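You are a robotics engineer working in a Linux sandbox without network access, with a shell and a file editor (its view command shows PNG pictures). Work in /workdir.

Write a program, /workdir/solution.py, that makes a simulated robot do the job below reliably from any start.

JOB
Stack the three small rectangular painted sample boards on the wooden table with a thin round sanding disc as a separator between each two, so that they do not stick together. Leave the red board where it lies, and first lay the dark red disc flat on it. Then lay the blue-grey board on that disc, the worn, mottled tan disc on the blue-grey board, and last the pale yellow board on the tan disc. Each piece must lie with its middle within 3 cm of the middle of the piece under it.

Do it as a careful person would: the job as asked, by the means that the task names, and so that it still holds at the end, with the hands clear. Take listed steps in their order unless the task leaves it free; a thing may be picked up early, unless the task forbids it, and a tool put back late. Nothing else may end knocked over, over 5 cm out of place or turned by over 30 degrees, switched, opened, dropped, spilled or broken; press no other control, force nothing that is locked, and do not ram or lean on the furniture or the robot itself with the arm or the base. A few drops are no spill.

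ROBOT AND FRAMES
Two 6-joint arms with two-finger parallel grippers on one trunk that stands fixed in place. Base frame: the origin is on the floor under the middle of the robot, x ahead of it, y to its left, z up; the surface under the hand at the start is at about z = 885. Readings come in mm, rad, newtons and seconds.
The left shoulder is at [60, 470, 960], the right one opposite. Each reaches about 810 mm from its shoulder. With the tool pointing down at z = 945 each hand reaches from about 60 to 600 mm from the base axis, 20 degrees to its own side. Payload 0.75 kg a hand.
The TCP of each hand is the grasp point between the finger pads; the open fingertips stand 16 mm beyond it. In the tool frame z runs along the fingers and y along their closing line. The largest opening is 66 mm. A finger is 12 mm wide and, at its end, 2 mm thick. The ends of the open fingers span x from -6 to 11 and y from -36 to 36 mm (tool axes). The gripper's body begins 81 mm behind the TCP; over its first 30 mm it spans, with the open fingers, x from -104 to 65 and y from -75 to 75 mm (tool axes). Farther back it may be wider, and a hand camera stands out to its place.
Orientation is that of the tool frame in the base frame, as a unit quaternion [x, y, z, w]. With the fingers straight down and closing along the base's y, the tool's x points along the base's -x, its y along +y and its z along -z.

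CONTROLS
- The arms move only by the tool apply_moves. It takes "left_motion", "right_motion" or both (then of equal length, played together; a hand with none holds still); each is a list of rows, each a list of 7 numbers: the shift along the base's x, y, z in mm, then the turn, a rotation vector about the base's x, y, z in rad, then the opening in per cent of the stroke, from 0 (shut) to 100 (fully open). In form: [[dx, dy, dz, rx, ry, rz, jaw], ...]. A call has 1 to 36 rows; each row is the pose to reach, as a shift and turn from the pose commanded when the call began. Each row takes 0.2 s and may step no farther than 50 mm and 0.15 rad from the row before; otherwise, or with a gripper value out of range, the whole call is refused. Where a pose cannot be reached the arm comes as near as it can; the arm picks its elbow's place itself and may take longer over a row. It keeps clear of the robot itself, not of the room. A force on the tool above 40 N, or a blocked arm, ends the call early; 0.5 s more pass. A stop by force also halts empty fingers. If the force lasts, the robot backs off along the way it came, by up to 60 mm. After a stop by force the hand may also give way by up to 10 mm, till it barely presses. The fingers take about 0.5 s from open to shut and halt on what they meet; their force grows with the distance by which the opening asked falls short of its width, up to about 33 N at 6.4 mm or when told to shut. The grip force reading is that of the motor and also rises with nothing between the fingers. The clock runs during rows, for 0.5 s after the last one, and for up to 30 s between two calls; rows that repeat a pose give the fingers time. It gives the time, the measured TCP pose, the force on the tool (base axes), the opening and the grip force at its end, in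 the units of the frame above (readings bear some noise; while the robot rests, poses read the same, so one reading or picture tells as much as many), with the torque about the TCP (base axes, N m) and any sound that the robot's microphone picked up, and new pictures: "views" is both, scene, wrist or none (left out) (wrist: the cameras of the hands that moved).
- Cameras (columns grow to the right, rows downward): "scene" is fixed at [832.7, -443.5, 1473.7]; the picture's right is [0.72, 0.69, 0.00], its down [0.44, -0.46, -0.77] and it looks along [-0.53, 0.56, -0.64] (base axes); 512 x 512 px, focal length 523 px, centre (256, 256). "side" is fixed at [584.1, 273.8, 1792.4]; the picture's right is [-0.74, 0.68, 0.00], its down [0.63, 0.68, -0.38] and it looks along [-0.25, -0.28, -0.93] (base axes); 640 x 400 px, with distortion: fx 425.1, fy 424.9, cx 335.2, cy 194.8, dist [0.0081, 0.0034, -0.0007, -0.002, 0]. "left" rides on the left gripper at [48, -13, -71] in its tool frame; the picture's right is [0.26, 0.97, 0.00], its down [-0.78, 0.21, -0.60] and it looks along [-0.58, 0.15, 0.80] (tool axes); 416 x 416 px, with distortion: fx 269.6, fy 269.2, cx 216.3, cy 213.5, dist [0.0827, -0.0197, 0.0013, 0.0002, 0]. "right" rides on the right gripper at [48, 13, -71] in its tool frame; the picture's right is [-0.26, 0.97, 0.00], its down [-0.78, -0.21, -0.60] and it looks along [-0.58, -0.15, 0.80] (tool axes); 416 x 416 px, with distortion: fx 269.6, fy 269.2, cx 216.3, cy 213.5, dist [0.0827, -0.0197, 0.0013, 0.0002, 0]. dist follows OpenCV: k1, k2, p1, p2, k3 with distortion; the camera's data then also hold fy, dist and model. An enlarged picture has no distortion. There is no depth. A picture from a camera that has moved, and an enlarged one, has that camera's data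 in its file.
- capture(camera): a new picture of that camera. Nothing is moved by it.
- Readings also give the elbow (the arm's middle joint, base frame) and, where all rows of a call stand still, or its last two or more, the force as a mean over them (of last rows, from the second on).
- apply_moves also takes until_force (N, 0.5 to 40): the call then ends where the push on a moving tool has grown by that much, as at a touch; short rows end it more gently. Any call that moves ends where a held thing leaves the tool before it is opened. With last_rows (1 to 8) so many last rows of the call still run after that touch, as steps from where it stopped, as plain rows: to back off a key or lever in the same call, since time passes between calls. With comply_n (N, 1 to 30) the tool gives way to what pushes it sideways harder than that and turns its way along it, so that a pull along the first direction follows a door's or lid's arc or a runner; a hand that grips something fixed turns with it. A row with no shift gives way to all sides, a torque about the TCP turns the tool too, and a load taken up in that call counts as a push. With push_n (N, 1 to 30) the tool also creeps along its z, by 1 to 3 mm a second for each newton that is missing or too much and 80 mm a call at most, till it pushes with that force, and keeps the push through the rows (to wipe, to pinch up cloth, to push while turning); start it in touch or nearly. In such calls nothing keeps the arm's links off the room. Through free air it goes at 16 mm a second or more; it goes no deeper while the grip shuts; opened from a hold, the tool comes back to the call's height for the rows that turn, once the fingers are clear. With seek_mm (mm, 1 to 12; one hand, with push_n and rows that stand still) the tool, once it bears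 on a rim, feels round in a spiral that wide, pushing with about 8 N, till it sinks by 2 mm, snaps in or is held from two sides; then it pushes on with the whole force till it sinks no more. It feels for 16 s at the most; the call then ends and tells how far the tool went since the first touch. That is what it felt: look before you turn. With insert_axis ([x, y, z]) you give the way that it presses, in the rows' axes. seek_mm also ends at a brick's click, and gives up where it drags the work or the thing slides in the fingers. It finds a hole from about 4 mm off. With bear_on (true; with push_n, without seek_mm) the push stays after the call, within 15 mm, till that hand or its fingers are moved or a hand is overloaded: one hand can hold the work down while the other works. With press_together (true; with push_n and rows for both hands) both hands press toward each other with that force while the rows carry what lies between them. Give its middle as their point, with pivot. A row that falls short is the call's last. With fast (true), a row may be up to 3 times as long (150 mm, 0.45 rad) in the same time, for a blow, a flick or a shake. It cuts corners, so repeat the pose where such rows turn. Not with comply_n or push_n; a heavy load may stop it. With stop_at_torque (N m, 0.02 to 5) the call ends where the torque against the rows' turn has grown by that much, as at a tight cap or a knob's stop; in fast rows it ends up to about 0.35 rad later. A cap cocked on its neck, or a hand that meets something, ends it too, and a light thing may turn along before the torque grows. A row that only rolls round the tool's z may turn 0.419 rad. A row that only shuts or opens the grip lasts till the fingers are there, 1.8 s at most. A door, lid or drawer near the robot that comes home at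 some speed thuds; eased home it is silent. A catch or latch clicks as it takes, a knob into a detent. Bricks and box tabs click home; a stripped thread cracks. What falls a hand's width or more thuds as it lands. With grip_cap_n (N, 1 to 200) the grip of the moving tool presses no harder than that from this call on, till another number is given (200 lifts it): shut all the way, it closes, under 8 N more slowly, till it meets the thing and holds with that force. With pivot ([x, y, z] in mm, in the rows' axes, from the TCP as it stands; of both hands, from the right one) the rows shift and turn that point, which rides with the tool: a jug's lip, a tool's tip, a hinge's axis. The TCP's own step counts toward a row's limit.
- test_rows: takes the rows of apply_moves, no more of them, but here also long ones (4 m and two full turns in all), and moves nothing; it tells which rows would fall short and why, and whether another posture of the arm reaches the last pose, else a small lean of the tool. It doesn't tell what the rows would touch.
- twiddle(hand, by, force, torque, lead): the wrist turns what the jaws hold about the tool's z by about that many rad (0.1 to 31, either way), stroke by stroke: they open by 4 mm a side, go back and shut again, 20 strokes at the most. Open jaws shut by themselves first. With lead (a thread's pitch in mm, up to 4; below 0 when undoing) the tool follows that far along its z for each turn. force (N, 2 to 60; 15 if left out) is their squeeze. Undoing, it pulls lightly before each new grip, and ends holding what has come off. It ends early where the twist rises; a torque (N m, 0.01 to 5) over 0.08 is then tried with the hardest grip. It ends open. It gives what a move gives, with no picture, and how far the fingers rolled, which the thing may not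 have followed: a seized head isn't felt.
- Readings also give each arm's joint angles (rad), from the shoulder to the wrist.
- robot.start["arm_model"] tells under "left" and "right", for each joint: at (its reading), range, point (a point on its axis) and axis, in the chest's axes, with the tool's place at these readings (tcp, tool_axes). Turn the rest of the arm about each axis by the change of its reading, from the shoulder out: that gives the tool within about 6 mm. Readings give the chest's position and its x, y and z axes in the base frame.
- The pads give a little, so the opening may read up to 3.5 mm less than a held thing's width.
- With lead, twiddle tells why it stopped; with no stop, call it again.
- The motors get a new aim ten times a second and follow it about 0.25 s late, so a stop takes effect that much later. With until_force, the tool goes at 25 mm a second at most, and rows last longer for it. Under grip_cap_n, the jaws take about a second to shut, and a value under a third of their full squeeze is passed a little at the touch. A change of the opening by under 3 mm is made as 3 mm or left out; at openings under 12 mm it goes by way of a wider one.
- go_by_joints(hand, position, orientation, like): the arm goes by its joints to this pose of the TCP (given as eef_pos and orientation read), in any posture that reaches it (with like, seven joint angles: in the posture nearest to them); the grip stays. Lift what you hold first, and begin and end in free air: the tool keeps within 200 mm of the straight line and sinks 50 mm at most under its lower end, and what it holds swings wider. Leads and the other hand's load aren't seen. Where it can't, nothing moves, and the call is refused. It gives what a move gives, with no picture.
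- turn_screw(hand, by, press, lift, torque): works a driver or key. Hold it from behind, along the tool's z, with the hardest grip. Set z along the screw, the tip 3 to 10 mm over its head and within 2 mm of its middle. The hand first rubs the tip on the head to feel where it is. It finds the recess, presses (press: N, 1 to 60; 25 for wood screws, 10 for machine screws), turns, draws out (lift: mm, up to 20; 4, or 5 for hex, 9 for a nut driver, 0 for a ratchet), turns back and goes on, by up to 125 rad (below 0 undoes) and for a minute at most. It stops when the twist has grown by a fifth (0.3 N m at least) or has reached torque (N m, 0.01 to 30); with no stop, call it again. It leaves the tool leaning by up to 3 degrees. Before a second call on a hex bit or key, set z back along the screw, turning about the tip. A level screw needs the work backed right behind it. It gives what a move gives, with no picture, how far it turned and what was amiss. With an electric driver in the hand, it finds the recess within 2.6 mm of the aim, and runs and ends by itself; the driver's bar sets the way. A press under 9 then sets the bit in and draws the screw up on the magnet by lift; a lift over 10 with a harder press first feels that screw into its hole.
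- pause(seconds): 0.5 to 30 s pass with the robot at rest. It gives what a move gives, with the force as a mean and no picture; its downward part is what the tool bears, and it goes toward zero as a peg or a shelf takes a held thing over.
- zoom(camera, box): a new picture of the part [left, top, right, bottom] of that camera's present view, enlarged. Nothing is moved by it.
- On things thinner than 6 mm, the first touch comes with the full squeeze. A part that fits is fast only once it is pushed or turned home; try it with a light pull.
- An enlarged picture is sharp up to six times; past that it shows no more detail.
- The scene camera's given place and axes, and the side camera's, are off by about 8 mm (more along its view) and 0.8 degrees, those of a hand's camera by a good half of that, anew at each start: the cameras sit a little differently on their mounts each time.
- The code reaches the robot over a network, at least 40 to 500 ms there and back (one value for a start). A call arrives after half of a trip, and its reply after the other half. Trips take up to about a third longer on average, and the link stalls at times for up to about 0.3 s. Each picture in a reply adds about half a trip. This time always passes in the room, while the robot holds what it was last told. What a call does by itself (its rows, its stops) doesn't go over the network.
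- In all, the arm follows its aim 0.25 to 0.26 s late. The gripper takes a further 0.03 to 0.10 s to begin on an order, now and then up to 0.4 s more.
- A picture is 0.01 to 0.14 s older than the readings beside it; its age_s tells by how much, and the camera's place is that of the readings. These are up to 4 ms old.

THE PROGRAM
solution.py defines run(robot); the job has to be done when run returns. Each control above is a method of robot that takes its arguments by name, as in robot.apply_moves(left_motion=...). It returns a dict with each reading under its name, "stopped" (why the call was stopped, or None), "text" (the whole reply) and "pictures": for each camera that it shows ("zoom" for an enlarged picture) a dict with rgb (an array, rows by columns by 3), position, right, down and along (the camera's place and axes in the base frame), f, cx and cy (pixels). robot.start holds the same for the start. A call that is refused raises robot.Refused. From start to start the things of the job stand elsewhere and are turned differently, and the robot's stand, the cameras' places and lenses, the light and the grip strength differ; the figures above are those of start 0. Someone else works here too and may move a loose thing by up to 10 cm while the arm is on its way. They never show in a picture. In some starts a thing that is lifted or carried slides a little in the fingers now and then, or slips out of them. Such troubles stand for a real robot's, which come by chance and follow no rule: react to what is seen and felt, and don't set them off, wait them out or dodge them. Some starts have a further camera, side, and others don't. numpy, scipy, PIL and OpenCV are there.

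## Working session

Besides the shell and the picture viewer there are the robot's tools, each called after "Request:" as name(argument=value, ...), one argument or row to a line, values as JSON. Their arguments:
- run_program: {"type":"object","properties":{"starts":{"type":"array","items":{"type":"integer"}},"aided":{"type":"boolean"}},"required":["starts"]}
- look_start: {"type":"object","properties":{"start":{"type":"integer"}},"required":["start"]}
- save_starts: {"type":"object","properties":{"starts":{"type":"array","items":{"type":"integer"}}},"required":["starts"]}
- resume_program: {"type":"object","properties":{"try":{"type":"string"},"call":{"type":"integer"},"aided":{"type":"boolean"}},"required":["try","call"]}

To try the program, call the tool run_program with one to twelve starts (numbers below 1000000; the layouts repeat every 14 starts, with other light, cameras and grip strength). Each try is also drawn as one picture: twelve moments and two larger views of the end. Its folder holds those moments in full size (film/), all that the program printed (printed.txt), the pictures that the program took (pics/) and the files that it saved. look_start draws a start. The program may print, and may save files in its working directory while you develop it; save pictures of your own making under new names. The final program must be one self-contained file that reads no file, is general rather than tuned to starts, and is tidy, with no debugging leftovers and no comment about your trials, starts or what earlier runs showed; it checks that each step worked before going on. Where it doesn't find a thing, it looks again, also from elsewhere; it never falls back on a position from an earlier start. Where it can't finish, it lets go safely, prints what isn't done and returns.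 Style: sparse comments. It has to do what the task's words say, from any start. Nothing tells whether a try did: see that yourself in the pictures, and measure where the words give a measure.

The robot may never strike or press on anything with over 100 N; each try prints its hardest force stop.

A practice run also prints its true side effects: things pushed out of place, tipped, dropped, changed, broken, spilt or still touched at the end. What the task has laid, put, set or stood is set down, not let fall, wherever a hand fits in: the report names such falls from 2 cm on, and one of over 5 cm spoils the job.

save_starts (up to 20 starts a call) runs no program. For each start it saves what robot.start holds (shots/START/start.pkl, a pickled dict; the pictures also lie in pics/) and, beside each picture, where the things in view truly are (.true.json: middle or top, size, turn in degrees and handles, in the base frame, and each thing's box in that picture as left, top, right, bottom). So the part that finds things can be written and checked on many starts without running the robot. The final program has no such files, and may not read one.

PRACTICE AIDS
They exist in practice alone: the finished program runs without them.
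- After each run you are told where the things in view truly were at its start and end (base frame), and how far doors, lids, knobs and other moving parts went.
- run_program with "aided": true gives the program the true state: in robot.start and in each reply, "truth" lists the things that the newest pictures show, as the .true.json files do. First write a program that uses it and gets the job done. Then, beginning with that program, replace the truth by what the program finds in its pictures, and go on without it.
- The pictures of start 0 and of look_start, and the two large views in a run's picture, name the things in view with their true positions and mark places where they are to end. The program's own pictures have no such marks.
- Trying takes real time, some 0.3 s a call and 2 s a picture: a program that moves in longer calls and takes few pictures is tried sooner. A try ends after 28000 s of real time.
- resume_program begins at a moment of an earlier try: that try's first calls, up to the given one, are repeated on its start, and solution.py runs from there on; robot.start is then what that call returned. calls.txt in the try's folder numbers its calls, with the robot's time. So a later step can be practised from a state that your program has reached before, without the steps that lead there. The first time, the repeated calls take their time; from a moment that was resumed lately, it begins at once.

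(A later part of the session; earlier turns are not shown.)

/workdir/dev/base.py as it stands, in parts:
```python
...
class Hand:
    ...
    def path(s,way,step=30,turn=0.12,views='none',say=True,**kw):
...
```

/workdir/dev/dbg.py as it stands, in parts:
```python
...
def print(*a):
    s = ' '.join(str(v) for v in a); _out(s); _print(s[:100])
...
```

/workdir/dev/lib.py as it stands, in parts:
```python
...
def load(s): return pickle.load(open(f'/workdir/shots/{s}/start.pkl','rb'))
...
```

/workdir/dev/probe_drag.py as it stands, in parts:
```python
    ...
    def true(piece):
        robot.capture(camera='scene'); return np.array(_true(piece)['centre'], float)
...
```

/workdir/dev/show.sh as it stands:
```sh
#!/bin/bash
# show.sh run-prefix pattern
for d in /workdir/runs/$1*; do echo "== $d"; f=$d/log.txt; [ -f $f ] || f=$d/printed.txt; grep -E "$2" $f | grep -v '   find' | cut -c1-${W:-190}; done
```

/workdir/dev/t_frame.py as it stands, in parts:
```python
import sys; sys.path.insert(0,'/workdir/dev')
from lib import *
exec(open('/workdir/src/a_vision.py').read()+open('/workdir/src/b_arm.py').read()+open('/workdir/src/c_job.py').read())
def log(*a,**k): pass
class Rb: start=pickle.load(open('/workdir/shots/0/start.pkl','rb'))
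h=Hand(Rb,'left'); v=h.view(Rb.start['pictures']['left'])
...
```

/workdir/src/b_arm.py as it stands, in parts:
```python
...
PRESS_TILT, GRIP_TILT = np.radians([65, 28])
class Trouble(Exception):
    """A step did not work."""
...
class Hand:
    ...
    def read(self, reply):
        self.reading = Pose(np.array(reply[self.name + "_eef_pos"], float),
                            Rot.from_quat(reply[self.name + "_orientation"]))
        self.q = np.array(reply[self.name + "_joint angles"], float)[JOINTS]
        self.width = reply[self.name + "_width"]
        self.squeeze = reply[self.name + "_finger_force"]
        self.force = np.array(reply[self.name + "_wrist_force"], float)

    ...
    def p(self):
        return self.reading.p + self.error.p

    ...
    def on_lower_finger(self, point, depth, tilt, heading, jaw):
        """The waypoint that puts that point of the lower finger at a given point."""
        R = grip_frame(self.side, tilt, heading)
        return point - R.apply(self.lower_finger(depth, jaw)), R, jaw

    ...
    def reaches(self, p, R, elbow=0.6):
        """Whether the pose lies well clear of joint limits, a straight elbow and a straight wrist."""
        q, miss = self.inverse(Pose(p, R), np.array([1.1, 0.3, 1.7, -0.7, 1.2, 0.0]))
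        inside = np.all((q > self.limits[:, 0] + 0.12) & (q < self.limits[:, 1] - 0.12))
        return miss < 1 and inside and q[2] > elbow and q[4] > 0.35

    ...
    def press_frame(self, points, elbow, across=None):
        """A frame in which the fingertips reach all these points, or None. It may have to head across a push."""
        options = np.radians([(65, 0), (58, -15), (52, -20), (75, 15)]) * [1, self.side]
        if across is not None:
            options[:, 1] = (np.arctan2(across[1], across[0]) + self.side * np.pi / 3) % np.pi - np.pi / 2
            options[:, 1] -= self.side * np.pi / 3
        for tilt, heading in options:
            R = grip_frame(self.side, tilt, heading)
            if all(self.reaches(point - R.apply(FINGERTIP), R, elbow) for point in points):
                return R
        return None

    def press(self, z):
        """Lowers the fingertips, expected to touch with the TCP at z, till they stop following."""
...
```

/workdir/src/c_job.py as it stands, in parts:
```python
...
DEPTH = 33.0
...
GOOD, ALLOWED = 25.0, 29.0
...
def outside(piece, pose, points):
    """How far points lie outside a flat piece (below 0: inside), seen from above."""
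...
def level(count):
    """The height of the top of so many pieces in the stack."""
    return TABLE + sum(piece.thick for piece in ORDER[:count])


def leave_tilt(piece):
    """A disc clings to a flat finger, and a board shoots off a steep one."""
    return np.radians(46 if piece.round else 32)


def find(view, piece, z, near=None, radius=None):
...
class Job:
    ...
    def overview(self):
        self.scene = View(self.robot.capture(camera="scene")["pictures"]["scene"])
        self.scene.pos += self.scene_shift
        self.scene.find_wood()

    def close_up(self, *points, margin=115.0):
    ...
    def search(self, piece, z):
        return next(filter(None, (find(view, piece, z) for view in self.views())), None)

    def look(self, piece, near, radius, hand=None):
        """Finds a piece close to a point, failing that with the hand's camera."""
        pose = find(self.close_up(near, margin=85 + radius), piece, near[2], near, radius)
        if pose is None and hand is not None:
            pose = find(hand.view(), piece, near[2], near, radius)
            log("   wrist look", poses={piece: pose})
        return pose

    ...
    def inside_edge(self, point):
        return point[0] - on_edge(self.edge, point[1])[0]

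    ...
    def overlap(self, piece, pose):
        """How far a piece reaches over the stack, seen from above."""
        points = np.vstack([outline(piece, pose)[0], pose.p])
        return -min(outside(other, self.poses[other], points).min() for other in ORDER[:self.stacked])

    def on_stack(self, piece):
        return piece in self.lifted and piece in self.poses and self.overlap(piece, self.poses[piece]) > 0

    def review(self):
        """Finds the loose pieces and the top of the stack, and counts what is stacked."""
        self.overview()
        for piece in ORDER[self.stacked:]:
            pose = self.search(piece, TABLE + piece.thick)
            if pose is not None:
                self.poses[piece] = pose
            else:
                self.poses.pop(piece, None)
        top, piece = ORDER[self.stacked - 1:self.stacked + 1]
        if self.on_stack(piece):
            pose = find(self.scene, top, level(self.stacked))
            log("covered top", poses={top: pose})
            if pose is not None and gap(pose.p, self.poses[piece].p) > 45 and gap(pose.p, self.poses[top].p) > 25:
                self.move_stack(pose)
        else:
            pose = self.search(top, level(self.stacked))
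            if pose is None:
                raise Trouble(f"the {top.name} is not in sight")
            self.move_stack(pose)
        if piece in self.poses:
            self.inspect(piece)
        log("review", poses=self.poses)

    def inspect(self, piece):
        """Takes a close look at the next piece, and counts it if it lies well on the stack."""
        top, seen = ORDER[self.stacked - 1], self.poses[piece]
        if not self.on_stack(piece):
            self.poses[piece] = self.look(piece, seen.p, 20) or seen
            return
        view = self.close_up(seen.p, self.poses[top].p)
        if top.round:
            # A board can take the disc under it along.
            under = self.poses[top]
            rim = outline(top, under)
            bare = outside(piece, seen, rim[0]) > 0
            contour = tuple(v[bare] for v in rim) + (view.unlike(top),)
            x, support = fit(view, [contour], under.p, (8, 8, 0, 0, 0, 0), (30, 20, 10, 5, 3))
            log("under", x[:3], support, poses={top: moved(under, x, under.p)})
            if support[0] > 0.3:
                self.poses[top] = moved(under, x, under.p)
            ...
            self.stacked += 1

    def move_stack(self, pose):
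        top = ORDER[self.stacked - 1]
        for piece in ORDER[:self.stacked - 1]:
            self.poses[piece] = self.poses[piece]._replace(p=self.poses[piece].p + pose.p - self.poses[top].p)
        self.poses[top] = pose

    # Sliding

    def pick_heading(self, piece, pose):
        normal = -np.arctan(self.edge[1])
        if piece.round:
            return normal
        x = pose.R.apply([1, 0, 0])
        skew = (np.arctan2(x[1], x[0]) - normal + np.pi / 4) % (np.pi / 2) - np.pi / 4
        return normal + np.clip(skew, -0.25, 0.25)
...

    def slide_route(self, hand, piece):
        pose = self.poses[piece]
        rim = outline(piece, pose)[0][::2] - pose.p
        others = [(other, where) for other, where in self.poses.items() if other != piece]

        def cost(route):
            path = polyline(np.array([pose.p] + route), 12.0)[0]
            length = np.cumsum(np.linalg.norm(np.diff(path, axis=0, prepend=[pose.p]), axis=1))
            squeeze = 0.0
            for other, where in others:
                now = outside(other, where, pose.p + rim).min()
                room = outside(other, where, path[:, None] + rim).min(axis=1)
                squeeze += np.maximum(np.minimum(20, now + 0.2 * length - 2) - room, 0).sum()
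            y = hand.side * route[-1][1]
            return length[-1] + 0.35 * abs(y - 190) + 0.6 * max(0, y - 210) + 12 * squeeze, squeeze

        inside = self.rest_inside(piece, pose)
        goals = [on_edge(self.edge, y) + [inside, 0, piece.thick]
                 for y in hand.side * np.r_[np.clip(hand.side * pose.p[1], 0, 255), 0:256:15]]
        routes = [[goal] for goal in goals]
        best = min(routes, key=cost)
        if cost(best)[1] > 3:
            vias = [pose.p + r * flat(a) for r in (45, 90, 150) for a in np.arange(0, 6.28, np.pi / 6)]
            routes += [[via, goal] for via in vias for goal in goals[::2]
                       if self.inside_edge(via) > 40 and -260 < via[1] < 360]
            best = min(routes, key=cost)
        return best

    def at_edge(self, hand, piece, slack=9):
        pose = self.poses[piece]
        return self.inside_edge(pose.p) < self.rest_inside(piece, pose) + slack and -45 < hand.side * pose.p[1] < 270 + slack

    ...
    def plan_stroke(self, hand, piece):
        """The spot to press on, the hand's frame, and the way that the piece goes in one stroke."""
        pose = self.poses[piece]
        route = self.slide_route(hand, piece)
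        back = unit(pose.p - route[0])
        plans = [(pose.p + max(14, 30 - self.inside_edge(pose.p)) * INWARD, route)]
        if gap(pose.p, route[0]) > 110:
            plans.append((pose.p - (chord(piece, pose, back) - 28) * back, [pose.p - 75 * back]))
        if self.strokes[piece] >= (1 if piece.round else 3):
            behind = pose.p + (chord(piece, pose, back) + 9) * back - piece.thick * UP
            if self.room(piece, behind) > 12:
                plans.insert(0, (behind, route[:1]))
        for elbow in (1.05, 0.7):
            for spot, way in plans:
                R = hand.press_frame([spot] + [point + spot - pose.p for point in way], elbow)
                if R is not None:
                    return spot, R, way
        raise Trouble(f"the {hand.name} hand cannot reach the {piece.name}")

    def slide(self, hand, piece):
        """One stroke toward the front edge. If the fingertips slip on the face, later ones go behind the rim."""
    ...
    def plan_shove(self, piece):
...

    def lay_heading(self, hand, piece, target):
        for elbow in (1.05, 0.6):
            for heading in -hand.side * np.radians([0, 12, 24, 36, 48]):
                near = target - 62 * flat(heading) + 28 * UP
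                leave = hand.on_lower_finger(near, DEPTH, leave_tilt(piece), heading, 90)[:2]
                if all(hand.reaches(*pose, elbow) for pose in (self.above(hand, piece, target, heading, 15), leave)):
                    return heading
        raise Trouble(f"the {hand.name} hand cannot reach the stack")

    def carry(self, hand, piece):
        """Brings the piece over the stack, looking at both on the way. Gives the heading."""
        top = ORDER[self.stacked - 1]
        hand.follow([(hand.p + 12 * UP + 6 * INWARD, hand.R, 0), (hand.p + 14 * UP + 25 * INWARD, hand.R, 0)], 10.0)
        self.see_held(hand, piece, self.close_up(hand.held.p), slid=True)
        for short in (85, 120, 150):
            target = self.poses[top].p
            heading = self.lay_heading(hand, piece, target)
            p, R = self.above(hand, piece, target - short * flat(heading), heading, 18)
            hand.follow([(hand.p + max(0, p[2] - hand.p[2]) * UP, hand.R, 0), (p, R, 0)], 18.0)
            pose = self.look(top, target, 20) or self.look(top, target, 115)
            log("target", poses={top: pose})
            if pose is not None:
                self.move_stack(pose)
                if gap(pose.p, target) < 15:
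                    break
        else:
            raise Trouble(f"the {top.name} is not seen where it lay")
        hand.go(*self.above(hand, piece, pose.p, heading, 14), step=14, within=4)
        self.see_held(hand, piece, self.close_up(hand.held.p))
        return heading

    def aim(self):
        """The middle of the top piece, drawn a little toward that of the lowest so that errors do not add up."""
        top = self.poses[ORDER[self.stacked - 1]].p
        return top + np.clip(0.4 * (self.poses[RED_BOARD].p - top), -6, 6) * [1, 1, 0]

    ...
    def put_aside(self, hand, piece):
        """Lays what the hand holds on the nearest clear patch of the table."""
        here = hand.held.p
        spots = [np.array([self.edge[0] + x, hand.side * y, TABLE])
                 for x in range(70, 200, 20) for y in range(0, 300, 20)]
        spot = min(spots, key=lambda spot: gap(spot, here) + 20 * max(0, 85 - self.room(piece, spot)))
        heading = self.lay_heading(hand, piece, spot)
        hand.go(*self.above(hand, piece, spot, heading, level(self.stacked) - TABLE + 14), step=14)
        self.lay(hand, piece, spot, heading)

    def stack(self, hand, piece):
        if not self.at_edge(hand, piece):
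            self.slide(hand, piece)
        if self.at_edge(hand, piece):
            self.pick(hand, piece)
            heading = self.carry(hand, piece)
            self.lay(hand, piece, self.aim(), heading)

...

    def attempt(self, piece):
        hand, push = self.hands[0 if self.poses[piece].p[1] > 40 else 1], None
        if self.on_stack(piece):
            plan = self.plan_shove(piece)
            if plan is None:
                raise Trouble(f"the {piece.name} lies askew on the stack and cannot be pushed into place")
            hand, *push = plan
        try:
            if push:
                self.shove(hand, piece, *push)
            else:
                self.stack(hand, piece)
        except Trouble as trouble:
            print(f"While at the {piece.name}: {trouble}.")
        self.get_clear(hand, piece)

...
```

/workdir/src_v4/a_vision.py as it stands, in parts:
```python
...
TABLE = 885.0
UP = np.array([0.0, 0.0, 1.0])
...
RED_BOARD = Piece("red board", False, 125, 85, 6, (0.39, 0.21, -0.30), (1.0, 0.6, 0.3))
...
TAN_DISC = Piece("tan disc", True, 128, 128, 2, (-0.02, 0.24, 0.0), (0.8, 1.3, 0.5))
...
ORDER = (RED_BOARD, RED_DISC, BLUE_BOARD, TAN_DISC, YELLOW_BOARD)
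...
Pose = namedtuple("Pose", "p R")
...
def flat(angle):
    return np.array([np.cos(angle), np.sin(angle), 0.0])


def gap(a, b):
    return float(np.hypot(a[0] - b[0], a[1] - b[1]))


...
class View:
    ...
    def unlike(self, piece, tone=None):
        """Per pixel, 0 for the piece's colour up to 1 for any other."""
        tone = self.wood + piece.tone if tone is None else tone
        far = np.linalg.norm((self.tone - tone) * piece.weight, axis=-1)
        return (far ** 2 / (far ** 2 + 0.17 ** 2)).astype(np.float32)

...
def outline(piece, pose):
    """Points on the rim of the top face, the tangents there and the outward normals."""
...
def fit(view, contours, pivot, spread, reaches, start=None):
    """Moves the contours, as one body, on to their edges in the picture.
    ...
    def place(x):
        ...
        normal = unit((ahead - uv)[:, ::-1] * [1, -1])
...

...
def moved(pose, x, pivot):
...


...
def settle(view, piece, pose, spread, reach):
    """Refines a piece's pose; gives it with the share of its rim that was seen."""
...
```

```bash
cd /workdir && W=200 dev/show.sh 032 'SLIP|TRUE|shove|laid|off |While|under|at edge|skim to|NOTE'
```

```text
== /workdir/runs/032_start27
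[13 11s]   TRUE 1 [420. 105. 888.] [369. 310. 886.]
While at the dark red disc: the dark red disc did not follow the fingertips.
[30 46s]   TRUE 1 [420. 105. 888.] [355. 286. 886.]
NOTE 49 left hand out of reach, approached as far as the arm can: row 10 (row 10: the arm would meet the robot's body; short by 12.0 mm and 0.035 rad)
[50 78s] at edge 21.11 new=[270.3 243.4 886. ] err[-1.7  2.4  0. ] y3 t0
[63 102s] SLIP dark red disc 3 0.58
While at the dark red disc: the dark red disc has slipped out.
[71 112s] laid [-55.7   1.2   2. ] new=[365.6 106.8 892. ] err[0.6 0.8 0. ] y3 t0
[71 112s] off [-56.9   3.1  -1.3] 42.22 new=[364.4 108.7 888.7] tilt 1 err[-0.6  2.7 -3.3] y3 t0
[71 112s]   TRUE 1 [420. 105. 888.] [365. 106. 892.]
[71 112s] shove left [286.4 108.7 885. ] [345.4 108.7 885. ] -90.03
[87 142s] skim to [-0.1  0.9  0.3] [-10.9   8.8  -0.2]
[91 149s] laid [-7.5 -1.3  2. ] new=[413.8 104.3 892. ] err[0.8 0.3 0. ] y4 t0
[91 149s]   TRUE 2 [420. 105. 888.] [413. 104. 892.] [526. 343. 888.]
[111 184s]   TRUE 2 [420. 105. 888.] [413. 104. 892.] [292. 212. 888.]
[126 208s] at edge 20.15 slate=[270.  195.7 888. ] err[-1.   1.7  0. ] y89 t0
[137 229s] SLIP blue-grey board 2 0.59
While at the blue-grey board: the blue-grey board has slipped out.
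[147 243s]   TRUE 2 [420. 105. 888.] [413. 104. 892.] [285. 140. 888.]
[162 268s] at edge 24.45 slate=[275.1 141.  888. ] err[-0.9 -0.   0. ] y88 t0
[184 305s] under [-1.  0.  0.] (0.79) new=[413.8 104.2 892. ] err[0.8 0.2 0. ] y4 t0
[184 305s] laid [ 7.3 -0.3  6. ] slate=[421.2 104.  896. ] err[ 1.2 -0.   0. ] y90 t0
[184 305s]   TRUE 3 [420. 105. 888.] [413. 104. 892.] [420. 104. 896.] [390. -20. 886.]
While at the tan disc: the tan disc did not follow the fingertips.
[200 331s]   TRUE 3 [420. 105. 888.] [413. 104. 892.] [420. 104. 896.] [362. -35. 886.]
While at the tan disc: the tan disc did not follow the fingertips.
[220 362s]   TRUE 3 [420. 105. 888.] [413. 104. 892.] [420. 104. 896.] [297. -41. 886.]
[238 392s] at edge 24.62 used=[278.  -52.3 886. ] err[ 2.  -1.3  0. ] y83 t0
[249 412s] SLIP tan disc 2 0.55
While at the tan disc: the tan disc has slipped out.
[259 428s]   TRUE 3 [420. 105. 888.] [413. 104. 892.] [420. 104. 896.] [319.   9. 886.]
While at the tan disc: the tan disc did not follow the fingertips.
[277 457s]   TRUE 3 [420. 105. 888.] [413. 104. 892.] [420. 104. 896.] [296.   5. 886.]
[298 490s] at edge 27.70 used=[280.4  -6.5 886. ] err[ 1.4 -0.5  0. ] y115 t0
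[320 529s] laid [1.6 2.2 2. ] used=[422.8 106.2 900. ] err[1.8 0.2 0. ] y153 t0
[320 529s]   TRUE 4 [420. 105. 888.] [413. 104. 892.] [420. 104. 896.] [421. 106. 900.] [530.  -7. 888.]
[337 560s]   TRUE 4 [420. 105. 888.] [413. 104. 892.] [420. 104. 896.] [421. 106. 900.] [465. -28. 888.]
[357 593s]   TRUE 4 [420. 105. 888.] [413. 104. 892.] [420. 104. 896.] [421. 106. 900.] [293. -91. 888.]
[372 618s] at edge 25.07 straw=[279.  -93.8 888. ] err[ 3.  -1.8  0. ] y89 t0
[384 640s] SLIP pale yellow board 2 0.93
While at the pale yellow board: the pale yellow board has slipped out.
[394 655s] under [-0.1  0.2  0. ] (0.96) used=[424.6 107.4 900. ] err[1.6 0.4 0. ] y152 t0
[394 655s] laid [-100.8  -59.8    6. ] straw=[323.8  47.6 904. ] err[ 5.8 -4.4  8. ] y112 t8
[394 655s] off [-105.4  -54.9   -2.8] 16.43 straw=[319.5  52.6 895.3] tilt 6 err[ 1.5  0.6 -0.7] y112 t8
[394 655s]   TRUE 4 [420. 105. 888.] [413. 104. 892.] [420. 104. 896.] [423. 107. 900.] [318.  52. 896.]
[394 655s] shove left [296.7 104.3 885. ] [335.3  15.3 885. ] 23.48
[409 682s] skim to [0.6 1.1 0.4] [-7.6 19.9 -1. ]
[413 689s]   TRUE 4 [420. 105. 888.] [413. 104. 892.] [420. 104. 896.] [423. 108. 900.] [351. -31. 888.]
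While at the pale yellow board: the pale yellow board did not follow the fingertips.
[432 718s]   TRUE 4 [420. 105. 888.] [413. 104. 892.] [420. 104. 896.] [423. 108. 900.] [288. -57. 888.]
[450 747s] at edge 23.48 straw=[277.1 -67.6 888. ] err[ 2.1 -1.6  0. ] y102 t0
[472 787s] under [-0.2 -0.3  0. ] (0.57) used=[424.8 107.2 900. ] err[ 1.8 -0.8  0. ] y152 t0
[472 787s] laid [0.3 1.1 6. ] straw=[425.  108.4 904. ] err[2.  0.4 0. ] y114 t0
[472 787s]   TRUE 5 [420. 105. 888.] [413. 104. 892.] [420. 104. 896.] [423. 108. 900.] [423. 108. 904.]
== /workdir/runs/032_start280001
[13 10s]   TRUE 1 [489.  42. 888.] [425. 206. 886.]
[30 39s] at edge 19.71 new=[316.3 194.2 886. ] err[-5.7  4.2  0. ] y-77 t0
[41 54s] SLIP dark red disc 2 0.35
While at the dark red disc: the dark red disc has slipped out.
[51 66s]   TRUE 1 [489.  42. 888.] [361. 139. 886.]
[69 89s] at edge 25.94 new=[322.5 155.9 886. ] err[-3.5  1.9  0. ] y-75 t0
[93 122s] laid [0.6 2.9 2. ] new=[487.7  46.6 892. ] err[-2.3  1.6  0. ] y-76 t0
[93 122s]   TRUE 2 [489.  42. 888.] [490.  45. 892.] [625. 167. 888.]
[116 154s]   TRUE 2 [489.  42. 888.] [490.  45. 892.] [333. 180. 888.]
[131 173s] at edge 22.15 slate=[318.7 181.8 888. ] err[-4.3  2.8 -0. ] y87 t0
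[143 190s] SLIP blue-grey board 2 0.38
While at the blue-grey board: the blue-grey board has slipped out.
[153 202s]   TRUE 2 [489.  42. 888.] [490.  45. 892.] [359. 126. 888.]
[170 224s] at edge 20.58 slate=[317.2 142.3 888. ] err[-3.8  3.3 -0. ] y89 t0
[193 256s] under [3.3 0.4 0. ] (0.72) new=[491.2  47.  892. ] err[-2.8  2.   0. ] y-76 t0
[193 256s] laid [-0.5 -2.9  6. ] slate=[490.7  44.  896. ] err[-2.3  2.  -0. ] y89 t0
[193 256s]   TRUE 3 [489.  42. 888.] [494.  45. 892.] [493.  42. 896.] [ 440. -120.  886.]
[209 278s] at edge 22.85 used=[ 319.6 -163.9  886. ] err[-3.4  0.1  0. ] y92 t0
[220 293s] SLIP tan disc 2 0.68
While at the tan disc: the tan disc has slipped out.
[230 306s]   TRUE 3 [489.  42. 888.] [494.  45. 892.] [493.  42. 896.] [374. -49. 886.]
[248 329s] at edge 22.60 used=[319.3 -66.9 886. ] err[-3.7  1.1  0. ] y113 t0
[273 364s] laid [-0.3 -0.   2. ] used=[490.4  44.  900. ] err[-1.6  1.   0. ] y140 t0
[273 364s]   TRUE 4 [489.  42. 888.] [494.  45. 892.] [493.  42. 896.] [492.  43. 900.] [ 599. -175.  888.]
[292 393s] at edge 42.25 straw=[ 339.  -191.1  888. ] err[-3.  -0.1  0. ] y92 t0
While at the pale yellow board: the pale yellow board does not overhang enough.
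[295 396s]   TRUE 4 [489.  42. 888.] [494.  45. 892.] [493.  42. 896.] [492.  43. 900.] [ 342. -191.  888.]
[309 414s] at edge 21.99 straw=[ 318.7 -189.5  888. ] err[-3.3 -0.5  0. ] y92 t0
[320 429s] SLIP pale yellow board 2 0.58
While at the pale yellow board: the pale yellow board has slipped out.
[330 442s]   TRUE 4 [489.  42. 888.] [494.  45. 892.] [493.  42. 896.] [492.  43. 900.] [361. -66. 888.]
[345 462s] at edge 24.45 straw=[321.2 -86.6 888. ] err[-3.8  1.4  0. ] y102 t0
[367 493s] under [-0.5 -0.3  0. ] (0.77) used=[490.1  43.7 900. ] err[-1.9  1.7  0. ] y140 t0
[367 493s] laid [ 0.8 -0.2  6. ] straw=[490.9  43.5 904. ] err[-2.1  1.5  0. ] y101 t0
[367 493s]   TRUE 5 [489.  42. 888.] [494.  45. 892.] [493.  42. 896.] [492.  42. 900.] [493.  42. 904.]
== /workdir/runs/032_start350002
[13 10s]   TRUE 1 [426.  36. 888.] [392. 242. 886.]
[31 37s] at edge 20.63 new=[270.6 191.2 886. ] err[-0.4  0.2  0. ] y-134 t0
[42 52s] SLIP dark red disc 2 0.43
While at the dark red disc: the dark red disc has slipped out.
[52 63s]   TRUE 1 [426.  36. 888.] [305. 122. 886.]
[71 85s] at edge 27.78 new=[279.1 123.6 886. ] err[1.1 0.6 0. ] y-135 t0
[95 116s] laid [-0.1 -0.9  2. ] new=[430.8  37.6 892. ] err[ 4.8  1.6 -0. ] y-133 t0
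[95 116s]   TRUE 2 [426.  36. 888.] [426.  36. 892.] [572. 242. 888.]
[117 146s] at edge 13.48 slate=[263.6 184.4 888. ] err[ 0.6 -0.6 -0. ] y90 t0
[128 160s] SLIP blue-grey board 2 0.21
While at the blue-grey board: the blue-grey board has slipped out.
[138 172s]   TRUE 2 [426.  36. 888.] [426.  36. 892.] [295. 149. 888.]
[152 190s] at edge 15.95 slate=[266.5 159.8 888. ] err[ 0.5 -0.2 -0. ] y88 t0
[174 219s] under [-0.   0.1 -0. ] (0.53) new=[431.   37.9 892. ] err[6.  1.9 0. ] y-133 t0
[174 219s] laid [-5.6  2.   6. ] slate=[425.3  39.8 896. ] err[5.3 0.8 0. ] y92 t0
[174 219s]   TRUE 3 [426.  36. 888.] [425.  36. 892.] [420.  39. 896.] [ 390. -120.  886.]
[190 240s] at edge 22.15 used=[ 279.5 -163.9  886. ] err[ 6.5  3.1 -0. ] y90 t0
[201 256s] SLIP tan disc 2 0.62
While at the tan disc: the tan disc has slipped out.
[211 268s]   TRUE 3 [426.  36. 888.] [425.  36. 892.] [420.  39. 896.] [307. -49. 886.]
[225 286s] at edge 23.83 used=[279.  -61.6 886. ] err[5.  1.4 0. ] y99 t0
[249 317s] laid [-4.  -0.5  2. ] used=[421.5  39.4 900. ] err[4.5 2.4 0. ] y110 t0
[249 317s]   TRUE 4 [426.  36. 888.] [425.  36. 892.] [420.  39. 896.] [417.  37. 900.] [528. -91. 888.]
[268 345s] at edge 20.06 straw=[ 277.6 -175.2  888. ] err[7.6 2.8 0. ] y88 t0
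[280 360s] SLIP pale yellow board 2 0.40
While at the pale yellow board: the pale yellow board has slipped out.
[290 372s]   TRUE 4 [426.  36. 888.] [425.  36. 892.] [420.  39. 896.] [417.  37. 900.] [292. -89. 888.]
[304 390s] at edge 19.48 straw=[ 275.5 -102.1  888. ] err[5.5 0.9 0. ] y88 t0
[326 421s] under [ 0.5 -0.2 -0. ] (0.55) used=[422.2  39.5 900. ] err[ 6.2  2.5 -0. ] y110 t0
[326 421s] laid [2.1 0.4 6. ] straw=[424.2  39.9 904. ] err[5.2 0.9 0. ] y90 t0
[326 421s]   TRUE 5 [426.  36. 888.] [425.  36. 892.] [420.  39. 896.] [416.  37. 900.] [419.  39. 904.]
== /workdir/runs/032_start490004
[13 10s]   TRUE 1 [413.  47. 888.] [390. 220. 886.]
[29 45s] at edge 23.02 new=[272.5 194.6 886. ] err[-1.5  0.6 -0. ] y89 t0
[40 64s] SLIP dark red disc 2 0.45
While at the dark red disc: the dark red disc has slipped out.
[50 78s]   TRUE 1 [413.  47. 888.] [302. 131. 886.]
[65 102s] at edge 21.57 new=[271.5 148.2 886. ] err[-0.5  1.2 -0. ] y89 t0
[87 139s] laid [2.5 0.8 2. ] new=[415.2  48.3 892. ] err[-0.8  1.3 -0. ] y92 t0
[87 139s]   TRUE 2 [415.  46. 888.] [416.  47. 892.] [535. 195. 888.]
[106 172s] at edge 22.88 slate=[272.4 190.5 888. ] err[-0.6  1.5  0. ] y90 t0
[120 194s] SLIP blue-grey board 3 0.29
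[136 220s] under [0.8 0.2 0. ] (0.56) new=[415.6  48.6 892. ] err[-0.4  1.6  0. ] y91 t0
[136 220s] laid [3.5 0.9 6. ] slate=[419.   49.5 896. ] err[-2.   1.5 -0. ] y90 t0
[136 220s]   TRUE 3 [415.  46. 888.] [416.  47. 892.] [421.  48. 896.] [ 390. -120.  886.]
[152 246s] at edge 24.04 used=[ 276.4 -161.2  886. ] err[ 1.4 -0.2 -0. ] y91 t0
[163 266s] SLIP tan disc 2 0.94
While at the tan disc: the tan disc has slipped out.
[173 280s] laid [-110.6  -32.2    2. ] used=[308.3  17.3 900. ] err[-0.7  2.3  6. ] y102 t7
[173 280s] off [-112.9  -34.8   -7.5] 12.95 used=[306.2  14.7 890.5] tilt 7 err[-2.8 -0.3 -3.5] y102 t7
[173 280s]   TRUE 3 [415.  46. 888.] [416.  47. 892.] [421.  48. 896.] [309.  15. 894.]
[173 280s] shove right [373.6 -24.3 885. ] [338.1  -3.8 885. ] 60.00
[191 307s] skim to [ 0.2  0.8 -0.4] [10.7 15.5 -2. ]
[195 313s]   TRUE 3 [415.  46. 888.] [416.  47. 892.] [421.  48. 896.] [290.  29. 886.]
[213 341s] at edge 25.61 used=[276.6  12.2 886. ] err[-1.4  0.2 -0. ] y97 t0
[237 379s] laid [-0.6 -0.   2. ] used=[418.3  49.5 900. ] err[-0.7  1.5 -0. ] y110 t0
[237 379s]   TRUE 4 [415.  46. 888.] [416.  47. 892.] [421.  48. 896.] [419.  48. 900.] [ 562. -178.  888.]
[257 413s] at edge 21.38 straw=[ 274. -193.  888.] err[ 1. -0. -0.] y90 t0
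[268 432s] SLIP pale yellow board 2 0.58
While at the pale yellow board: the pale yellow board has slipped out.
[278 446s]   TRUE 4 [415.  46. 888.] [416.  47. 892.] [421.  48. 896.] [419.  48. 900.] [310. -62. 888.]
[293 470s] at edge 19.29 straw=[271.  -73.8 888. ] err[-0.   0.2 -0. ] y101 t0
[316 507s] under [-0.  -0.5  0. ] (0.83) used=[418.   48.9 900. ] err[-1.   1.9 -0. ] y111 t0
[316 507s] laid [ 5.7 -2.9  6. ] straw=[423.8  46.1 904. ] err[-1.2  1.1 -0. ] y100 t0
[316 507s]   TRUE 5 [415.  46. 888.] [416.  47. 892.] [421.  48. 896.] [419.  47. 900.] [425.  45. 904.]
```

```bash
cd /workdir && python3 - <<'E'
s=open('src/c_job.py').read()
def rep(a,b,cnt=1):
    global s
    assert s.count(a)==cnt,(a,s.count(a)); s=s.replace(a,b)
def block(a,b,new):
    global s
    i=s.index(a); j=s.index(b,i); s=s[:i]+new+s[j:]
block("    def lay_heading","    def carry(",'''    def lay_heading(self, hand, piece, target):
        """The straightest heading in which the hand can lay a piece there, or None."""
        for elbow in (1.05, 0.6):
            for heading in -hand.side * np.radians([0, 12, 24, 36, 48]):
                poses = (hand.on_lower_finger(target - 62 * flat(heading) + height * UP, DEPTH, tilt, heading, 90)
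                         for height, tilt in ((70, GRIP_TILT), (28, leave_tilt(piece))))
                if all(hand.reaches(p, R, elbow) for p, R, _ in poses):
                    return heading
        return None

''')
rep('''            heading = self.lay_heading(hand, piece, target)
''','''            heading = self.lay_heading(hand, piece, target)
            if heading is None:
                raise Trouble(f"the {hand.name} hand cannot reach the stack")
''')
rep('''                self.move_stack(pose)
                if gap(pose.p, target) < 15:''','''                self.move_top(pose)
                if piece != ORDER[self.stacked]:
                    raise Trouble(f"the {top.name} has come off the stack")
                if gap(pose.p, target) < 15:''')
rep("        heading = self.lay_heading(hand, piece, spot)\n","        heading = self.lay_heading(hand, piece, spot) or 0.0\n")
block("    def move_stack","    # Sliding",'''    def move_top(self, pose):
        """Takes in the top piece's place. The stack went along, unless the piece under it was left behind."""
        *lower, top = ORDER[:self.stacked]
        shift = pose.p - self.poses[top].p
        self.poses[top] = pose
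        if lower and np.linalg.norm(shift) > 15:
            under = self.trace_under(self.close_up(self.poses[lower[-1]].p), lower[-1], top)
            log("left behind", shift, poses={lower[-1]: under})
            if under is not None and gap(under.p, pose.p) > ALLOWED:
                self.stacked -= 1
                return
        for piece in lower:
            self.poses[piece] = self.poses[piece]._replace(p=self.poses[piece].p + shift)

''')
block("    def review(self)","    def move_top",'''    def review(self):
        """Finds the loose pieces and the top of the stack, and counts what is stacked."""
        self.overview()
        for piece in ORDER[self.stacked:]:
            pose = self.search(piece, TABLE + piece.thick)
            if pose is not None:
                self.poses[piece] = pose
            else:
                self.poses.pop(piece, None)
        top, piece = ORDER[self.stacked - 1:self.stacked + 1]
        if self.on_stack(piece):
            pose = find(self.scene, top, level(self.stacked))
            log("covered top", poses={top: pose})
            if pose is not None and gap(pose.p, self.poses[piece].p) > 45 and gap(pose.p, self.poses[top].p) > 25:
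                self.move_top(pose)
        else:
            pose = self.search(top, level(self.stacked))
            if pose is None:
                raise Trouble(f"the {top.name} is not in sight")
            self.poses.setdefault(top, pose)
            self.move_top(pose)
        if ORDER[self.stacked] in self.poses:
            self.inspect(ORDER[self.stacked])
        log("review", poses=self.poses)

    def trace_under(self, view, lower, upper):
        """Finds a partly covered piece, close to where it lay, by the rest of its rim."""
        pose = self.poses[lower]
        rim = outline(lower, pose)
        bare = outside(upper, self.poses[upper], rim[0]) > 0
        if bare.mean() < 0.15:
            return None
        contour = tuple(v[bare] for v in rim) + (view.unlike(lower),)
        x, support = fit(view, [contour], pose.p, (8, 8, 0, 0, 0, 0), (30, 20, 10, 5, 3))
        log("under", x[:3], support, poses={lower: moved(pose, x, pose.p)})
        return moved(pose, x, pose.p) if support[0] > 0.35 else None

    def inspect(self, piece):
        """Takes a close look at the next piece, and counts it if it lies well on the stack."""
        top, seen = ORDER[self.stacked - 1], self.poses[piece]
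        if not self.on_stack(piece):
            self.poses[piece] = self.look(piece, seen.p, 20) or seen
            return
        view = self.close_up(seen.p, self.poses[top].p)
        if top.round:
            # A board can take the disc under it along.
            self.poses[top] = self.trace_under(view, top, piece) or self.poses[top]
        pose = find(view, piece, level(self.stacked + 1), seen.p, 40)
        log("laid", pose and pose.p - self.poses[top].p, poses={piece: pose})
        off = np.inf if pose is None else gap(pose.p, self.poses[top].p)
        if off > 38:
            pose = settle(view, piece, seen, (12, 12, 8, 0.12, 0.12, 0.08), 16)[0]
            log("off", pose.p - self.poses[top].p, self.overlap(piece, pose), poses={piece: pose})
        self.poses[piece] = pose if self.overlap(piece, pose) > 0 else seen
        if off < GOOD or (off < ALLOWED and self.plan_shove(piece) is None):
            self.stacked += 1

''')
rep('''    def slide_route(self, hand, piece):
''','''    def slide_route(self, hand, piece):
        """The points by which a piece slides past the others to the edge, and the cost of that way."""
''')
rep('''            best = min(routes, key=cost)
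        return best
''','''            best = min(routes, key=cost)
        return best, cost(best)[0]
''')
rep("route = self.slide_route(hand, piece)\n","route = self.slide_route(hand, piece)[0]\n")
rep('''the way that the piece goes in one stroke."""''','''the way that the piece goes in one stroke, or None."""''')
rep('''        raise Trouble(f"the {hand.name} hand cannot reach the {piece.name}")

    def slide(''','''        return None

    def slide(''')
rep('''        pose = self.poses[piece]
        spot, R, way = self.plan_stroke(hand, piece)
''','''        pose, plan = self.poses[piece], self.plan_stroke(hand, piece)
        if plan is None:
            raise Trouble(f"the {hand.name} hand cannot reach the {piece.name}")
        spot, R, way = plan
''')
rep('''    def attempt(self, piece):
        hand, push = self.hands[0 if self.poses[piece].p[1] > 40 else 1], None
        if self.on_stack(piece):
            plan = self.plan_shove(piece)
            if plan is None:
                raise Trouble(f"the {piece.name} lies askew on the stack and cannot be pushed into place")
            hand, *push = plan
''','''    def choose_hand(self, piece):
        """The hand with the easier way, of those that reach the piece and the stack."""
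        def rank(hand):
            ready = self.at_edge(hand, piece)
            return (not ready and self.plan_stroke(hand, piece) is None,
                    self.lay_heading(hand, piece, self.aim()) is None,
                    not ready, self.slide_route(hand, piece)[1])

        return min(self.hands, key=rank)

    def attempt(self, piece):
        plan = self.plan_shove(piece) if self.on_stack(piece) else [self.choose_hand(piece)]
        if plan is None:
            raise Trouble(f"the {piece.name} lies askew on the stack and cannot be pushed into place")
        hand, *push = plan
''')
open('src/c_job.py','w').write(s)
E
cat > dev/t_plan.py <<'E'
import sys,time; sys.path.insert(0,'/workdir/dev')
from lib import *
from multiprocessing import Pool
cv2.setNumThreads(1)
exec(open('/workdir/src/a_vision.py').read()+open('/workdir/src/b_arm.py').read()+open('/workdir/src/c_job.py').read())
def log(*a,**k): pass
np.set_printoptions(precision=0,suppress=True,linewidth=200)
N=['brick','new','slate','used','straw']
def layout(s):
    T=json.load(open(f'/workdir/shots/{s}/pics/000_scene.true.json')); T=T if isinstance(T,list) else T['things']
    P={}
    for piece,n in zip(ORDER,N):
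        t=[t for t in T if t['name'].startswith(n)][0]; P[piece]=Pose(np.array([*t['centre'][:2],TABLE+piece.thick]),Rot.from_rotvec(np.radians(t['yaw']+YAW0)*UP))
    return P
YAW0=float(sys.argv[2]) if len(sys.argv)>2 else 0
class Rb: start=pickle.load(open('/workdir/shots/0/start.pkl','rb'))
def one(k):
    rng=np.random.default_rng(k); s=k%14; P=layout(s); job=Job(Rb); job.edge=(300. if P[TAN_DISC].p[0]>420 else 250.,0.); job.poses=P
    if k>=14:
        for _ in range(200):
            piece=ORDER[rng.integers(5)]; q=P[piece]._replace(p=P[piece].p+rng.uniform(40,100)*flat(rng.uniform(0,6.28)),R=Rot.from_rotvec(rng.normal()*.2*UP)*P[piece].R)
            if min(outside(o,P[o],outline(piece,q)[0]).min() for o in P if o!=piece)>5 and job.inside_edge(q.p)>70: P[piece]=q; break
    out=[]
    for piece in ORDER[1:]:
        t=time.process_time(); h=job.choose_hand(piece); t=time.process_time()-t; plan=job.plan_stroke(h,piece); route,c=job.slide_route(h,piece); hd=job.lay_heading(h,piece,job.aim())
        L=np.linalg.norm(np.diff([P[piece].p]+route,axis=0),axis=1).sum()
        bad=plan is None or hd is None or c-L>150
        if bad or k<14: out.append(f"{k} {piece.name:18s} {P[piece].p[:2]} stack {P[RED_BOARD].p[:2]} {h.name} {'NOPLAN' if plan is None else 'near rim' if plan[2][0] is not route[0] and gap(plan[2][-1],route[-1])>1 else 'ok'} {[r[:2] for r in route]} extra {c-L:.0f} heading {hd if hd is None else round(np.degrees(hd))} t{t:.1f}")
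        job.stacked+=1; P[piece]=P[piece]._replace(p=np.array([*P[RED_BOARD].p[:2],level(job.stacked)]))
    return out
with Pool(2) as p:
    for o in p.imap(one,range(int(sys.argv[1]))):
        for l in o: print(l.replace('array',''))
E
cat shots/0/pics/000_scene.true.json | head -30; timeout 560 python3 dev/t_plan.py 14
```

```text
{"time_s": 0.0, "things": [{"name": "new sanding disc", "centre": [383.0, 225.0, 886.0], "size": [128.0, 128.0, 2.0], "yaw": 127.0, "tilt": 0, "foot_top_z": [885.0, 887.0], "box": [300, 211, 368, 253]}, {"name": "brick sample board", "centre": [448.0, 45.0, 888.0], "size": [85.0, 125.0, 6.0], "yaw": 110.0, "tilt": 0, "foot_top_z": [885.0, 891.0], "box": [251, 267, 341, 324]}, {"name": "slate sample board", "centre": [557.0, 254.0, 888.0], "size": [85.0, 125.0, 6.0], "yaw": 90.0, "tilt": 0, "foot_top_z": [885.0, 891.0], "box": [379, 239, 468, 296]}, {"name": "used sanding disc", "centre": [390.0, -120.0, 886.0], "size": [128.0, 128.0, 2.0], "yaw": 90.0, "tilt": 0, "foot_top_z": [885.0, 887.0], "box": [154, 300, 238, 364]}, {"name": "straw sample board", "centre": [554.0, -136.0, 888.0], "size": [85.0, 125.0, 6.0], "yaw": 90.0, "tilt": 0, "foot_top_z": [885.0, 891.0], "box": [212, 356, 323, 452]}]}0 dark red disc      [383. 225.] stack [448.  45.] left ok [([271., 195.])] extra -5 heading 0 t0.5
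0 blue-grey board    [557. 254.] stack [448.  45.] left ok [([270., 195.])] extra -4 heading 0 t0.5
0 tan disc           [ 390. -120.] stack [448.  45.] right ok [([ 271., -165.])] extra 2 heading 12 t0.1
0 pale yellow board  [ 554. -136.] stack [448.  45.] right ok [([ 270., -180.])] extra -3 heading 12 t0.5
1 dark red disc      [425. 206.] stack [489.  42.] left ok [([321., 195.])] extra -5 heading 0 t0.1
1 blue-grey board    [625. 167.] stack [489.  42.] left ok [([320., 255.])] extra 72 heading 0 t0.5
1 tan disc           [ 440. -120.] stack [489.  42.] right ok [([ 321., -165.])] extra 2 heading 24 t0.4
1 pale yellow board  [ 599. -175.] stack [489.  42.] right ok [([ 320., -195.])] extra -4 heading 12 t0.5
2 dark red disc      [392. 242.] stack [426.  36.] left ok [([271., 195.])] extra -5 heading 0 t0.4
2 blue-grey board    [572. 242.] stack [426.  36.] left ok [([270., 195.])] extra -4 heading 0 t0.6
2 tan disc           [ 390. -120.] stack [426.  36.] right ok [([ 271., -165.])] extra 2 heading 12 t0.4
2 pale yellow board  [528. -91.] stack [426.  36.] right ok [([ 506., -130.]), ([ 270., -195.])] extra -5 heading 0 t0.8
3 dark red disc      [383. 120.] stack [428. -22.] left ok [([271., 165.])] extra 3 heading 0 t0.4
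3 blue-grey board    [574. 112.] stack [428. -22.] left ok [([270., 180.])] extra -3 heading 0 t0.6
3 tan disc           [ 390. -220.] stack [428. -22.] right ok [([ 271., -195.])] extra -4 heading 0 t0.3
3 pale yellow board  [ 517. -202.] stack [428. -22.] right ok [([ 270., -195.])] extra -4 heading 0 t0.4
4 dark red disc      [390. 220.] stack [413.  47.] left ok [([271., 195.])] extra -4 heading 0 t0.4
4 blue-grey board    [535. 195.] stack [413.  47.] left ok [([270., 195.])] extra -4 heading 0 t0.5
4 tan disc           [ 390. -120.] stack [413.  47.] right ok [([ 271., -165.])] extra 2 heading 12 t0.4
4 pale yellow board  [ 562. -178.] stack [413.  47.] right ok [([ 270., -195.])] extra -4 heading 12 t0.5
5 dark red disc      [459. 181.] stack [488.  37.] left ok [([321., 195.])] extra -5 heading 0 t0.4
5 blue-grey board    [619. 180.] stack [488.  37.] left ok [([320., 210.])] extra 1 heading 0 t0.5
5 tan disc           [ 440. -120.] stack [488.  37.] right ok [([ 321., -165.])] extra 2 heading 24 t0.4
5 pale yellow board  [ 568. -150.] stack [488.  37.] right ok [([ 320., -180.])] extra -3 heading 12 t0.5
6 dark red disc      [445. 236.] stack [484.  69.] left ok [([321., 195.])] extra -5 heading 0 t0.4
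6 blue-grey board    [603. 208.] stack [484.  69.] left ok [([564., 230.]), ([320., 208.])] extra -0 heading 0 t0.9
6 tan disc           [ 440. -120.] stack [484.  69.] right ok [([ 321., -165.])] extra 2 heading 36 t0.1
6 pale yellow board  [ 595. -184.] stack [484.  69.] right ok [([ 320., -195.])] extra -5 heading 24 t0.5
7 dark red disc      [382. 261.] stack [439.  50.] left ok [([271., 210.])] extra 1 heading 0 t0.4
7 blue-grey board    [562. 259.] stack [439.  50.] left ok [([270., 195.])] extra -4 heading 0 t0.5
7 tan disc           [ 390. -120.] stack [439.  50.] right ok [([ 271., -165.])] extra 2 heading 12 t0.4
7 pale yellow board  [521. -71.] stack [439.  50.] right ok [([ 270., -225.])] extra 15 heading 12 t0.5
8 dark red disc      [412. 225.] stack [447.  43.] left ok [([271., 195.])] extra -4 heading 0 t0.5
8 blue-grey board    [574. 234.] stack [447.  43.] left ok [([270., 195.])] extra -4 heading 0 t0.5
8 tan disc           [ 390. -120.] stack [447.  43.] right ok [([ 271., -165.])] extra 2 heading 12 t0.4
8 pale yellow board  [543. -92.] stack [447.  43.] right ok [([ 270., -210.])] extra 10 heading 12 t0.5
9 dark red disc      [446. 183.] stack [485.  34.] left ok [([321., 195.])] extra -5 heading 0 t0.4
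9 blue-grey board    [630. 149.] stack [485.  34.] left ok [([320., 255.])] extra 62 heading 0 t0.5
9 tan disc           [ 440. -170.] stack [485.  34.] right ok [([ 321., -180.])] extra -3 heading 24 t0.4
9 pale yellow board  [ 574. -194.] stack [485.  34.] right ok [([ 320., -194.])] extra -5 heading 12 t0.5
10 dark red disc      [380. 327.] stack [415.  81.] left ok [([271., 210.])] extra 1 heading 0 t0.4
10 blue-grey board    [533. 290.] stack [415.  81.] left ok [([270., 195.])] extra -4 heading 0 t0.5
10 tan disc           [390. -70.] stack [415.  81.] right ok [([ 271., -120.])] extra 18 heading 24 t0.4
10 pale yellow board  [ 540. -115.] stack [415.  81.] right ok [([ 270., -180.])] extra -3 heading 12 t0.5
11 dark red disc      [390. 111.] stack [431. -59.] left ok [([271., 165.])] extra 2 heading -12 t0.1
11 blue-grey board    [553. 130.] stack [431. -59.] left ok [([270., 180.])] extra -3 heading -12 t0.5
11 tan disc           [ 390. -220.] stack [431. -59.] right ok [([ 271., -195.])] extra -4 heading 0 t0.3
11 pale yellow board  [ 576. -250.] stack [431. -59.] right ok [([ 270., -210.])] extra 1 heading 0 t0.4
12 dark red disc      [406. 240.] stack [429.  38.] left ok [([271., 195.])] extra -5 heading 0 t0.4
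12 blue-grey board    [554. 212.] stack [429.  38.] left ok [([270., 195.])] extra -4 heading 0 t0.5
12 tan disc           [ 390. -120.] stack [429.  38.] right ok [([ 271., -165.])] extra 2 heading 12 t0.4
12 pale yellow board  [ 574. -146.] stack [429.  38.] right ok [([ 270., -180.])] extra -3 heading 0 t0.5
13 dark red disc      [369. 310.] stack [420. 105.] left ok [([271., 210.])] extra 1 heading 0 t0.4
13 blue-grey board    [526. 343.] stack [420. 105.] left ok [([270., 225.])] extra 15 heading 0 t0.4
13 tan disc           [390. -20.] stack [420. 105.] right ok [([271., -60.])] extra 39 heading 36 t0.3
13 pale yellow board  [530.  -7.] stack [420. 105.] right ok [([530., -52.]), ([ 270., -135.])] extra 10 heading 24 t0.8
```

```bash
cd /workdir && timeout 575 python3 dev/t_plan.py 260 90 | grep -vE '^([0-9]|1[0-3]) (dark|tan)'
```

```text
0 blue-grey board    [557. 254.] stack [448.  45.] left ok [([270., 195.])] extra -4 heading 0 t0.5
0 pale yellow board  [ 554. -136.] stack [448.  45.] right ok [([ 270., -180.])] extra -3 heading 12 t0.5
1 blue-grey board    [625. 167.] stack [489.  42.] left ok [([320., 195.])] extra -4 heading 0 t0.5
1 pale yellow board  [ 599. -175.] stack [489.  42.] right ok [([ 320., -195.])] extra -4 heading 12 t0.4
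2 blue-grey board    [572. 242.] stack [426.  36.] left ok [([270., 195.])] extra -4 heading 0 t0.5
2 pale yellow board  [528. -91.] stack [426.  36.] right ok [([ 270., -180.])] extra -3 heading 0 t0.5
3 blue-grey board    [574. 112.] stack [428. -22.] left ok [([270., 180.])] extra -3 heading 0 t0.5
3 pale yellow board  [ 517. -202.] stack [428. -22.] right ok [([ 270., -195.])] extra -4 heading 0 t0.4
4 blue-grey board    [535. 195.] stack [413.  47.] left ok [([270., 195.])] extra -4 heading 0 t0.6
4 pale yellow board  [ 562. -178.] stack [413.  47.] right ok [([ 270., -195.])] extra -4 heading 12 t0.5
5 blue-grey board    [619. 180.] stack [488.  37.] left ok [([320., 195.])] extra -4 heading 0 t0.6
5 pale yellow board  [ 568. -150.] stack [488.  37.] right ok [([ 320., -180.])] extra -3 heading 12 t0.4
6 blue-grey board    [603. 208.] stack [484.  69.] left ok [([320., 195.])] extra -4 heading 0 t0.5
6 pale yellow board  [ 595. -184.] stack [484.  69.] right ok [([ 320., -195.])] extra -5 heading 24 t0.4
7 blue-grey board    [562. 259.] stack [439.  50.] left ok [([270., 195.])] extra -4 heading 0 t0.5
7 pale yellow board  [521. -71.] stack [439.  50.] right ok [([ 270., -165.])] extra 3 heading 12 t0.5
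8 blue-grey board    [574. 234.] stack [447.  43.] left ok [([270., 195.])] extra -4 heading 0 t0.5
8 pale yellow board  [543. -92.] stack [447.  43.] right ok [([ 270., -180.])] extra -3 heading 12 t0.5
9 blue-grey board    [630. 149.] stack [485.  34.] left ok [([320., 195.])] extra -4 heading 0 t0.5
9 pale yellow board  [ 574. -194.] stack [485.  34.] right ok [([ 320., -194.])] extra -5 heading 12 t0.4
10 blue-grey board    [533. 290.] stack [415.  81.] left ok [([270., 195.])] extra -4 heading 0 t0.5
10 pale yellow board  [ 540. -115.] stack [415.  81.] right ok [([ 270., -180.])] extra -3 heading 12 t0.5
11 blue-grey board    [553. 130.] stack [431. -59.] left ok [([270., 180.])] extra -3 heading -12 t0.6
11 pale yellow board  [ 576. -250.] stack [431. -59.] right ok [([ 270., -195.])] extra -4 heading 0 t0.4
12 blue-grey board    [554. 212.] stack [429.  38.] left ok [([270., 195.])] extra -4 heading 0 t0.5
12 pale yellow board  [ 574. -146.] stack [429.  38.] right ok [([ 270., -180.])] extra -3 heading 0 t0.5
13 blue-grey board    [526. 343.] stack [420. 105.] left ok [([270., 210.])] extra 1 heading 0 t0.4
13 pale yellow board  [530.  -7.] stack [420. 105.] right near rim [([ 270., -135.])] extra 13 heading 24 t0.4
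167 dark red disc      [369. 310.] stack [357. 166.] left ok [([291., 355.]), ([271., 255.])] extra 518 heading 0 t0.6
167 blue-grey board    [526. 343.] stack [357. 166.] left ok [([376., 343.]), ([270., 255.])] extra 1221 heading 0 t0.6
205 blue-grey board    [654. 101.] stack [485.  34.] left NOPLAN [([609., 179.]), ([320., 195.])] extra -6 heading 0 t0.9
```

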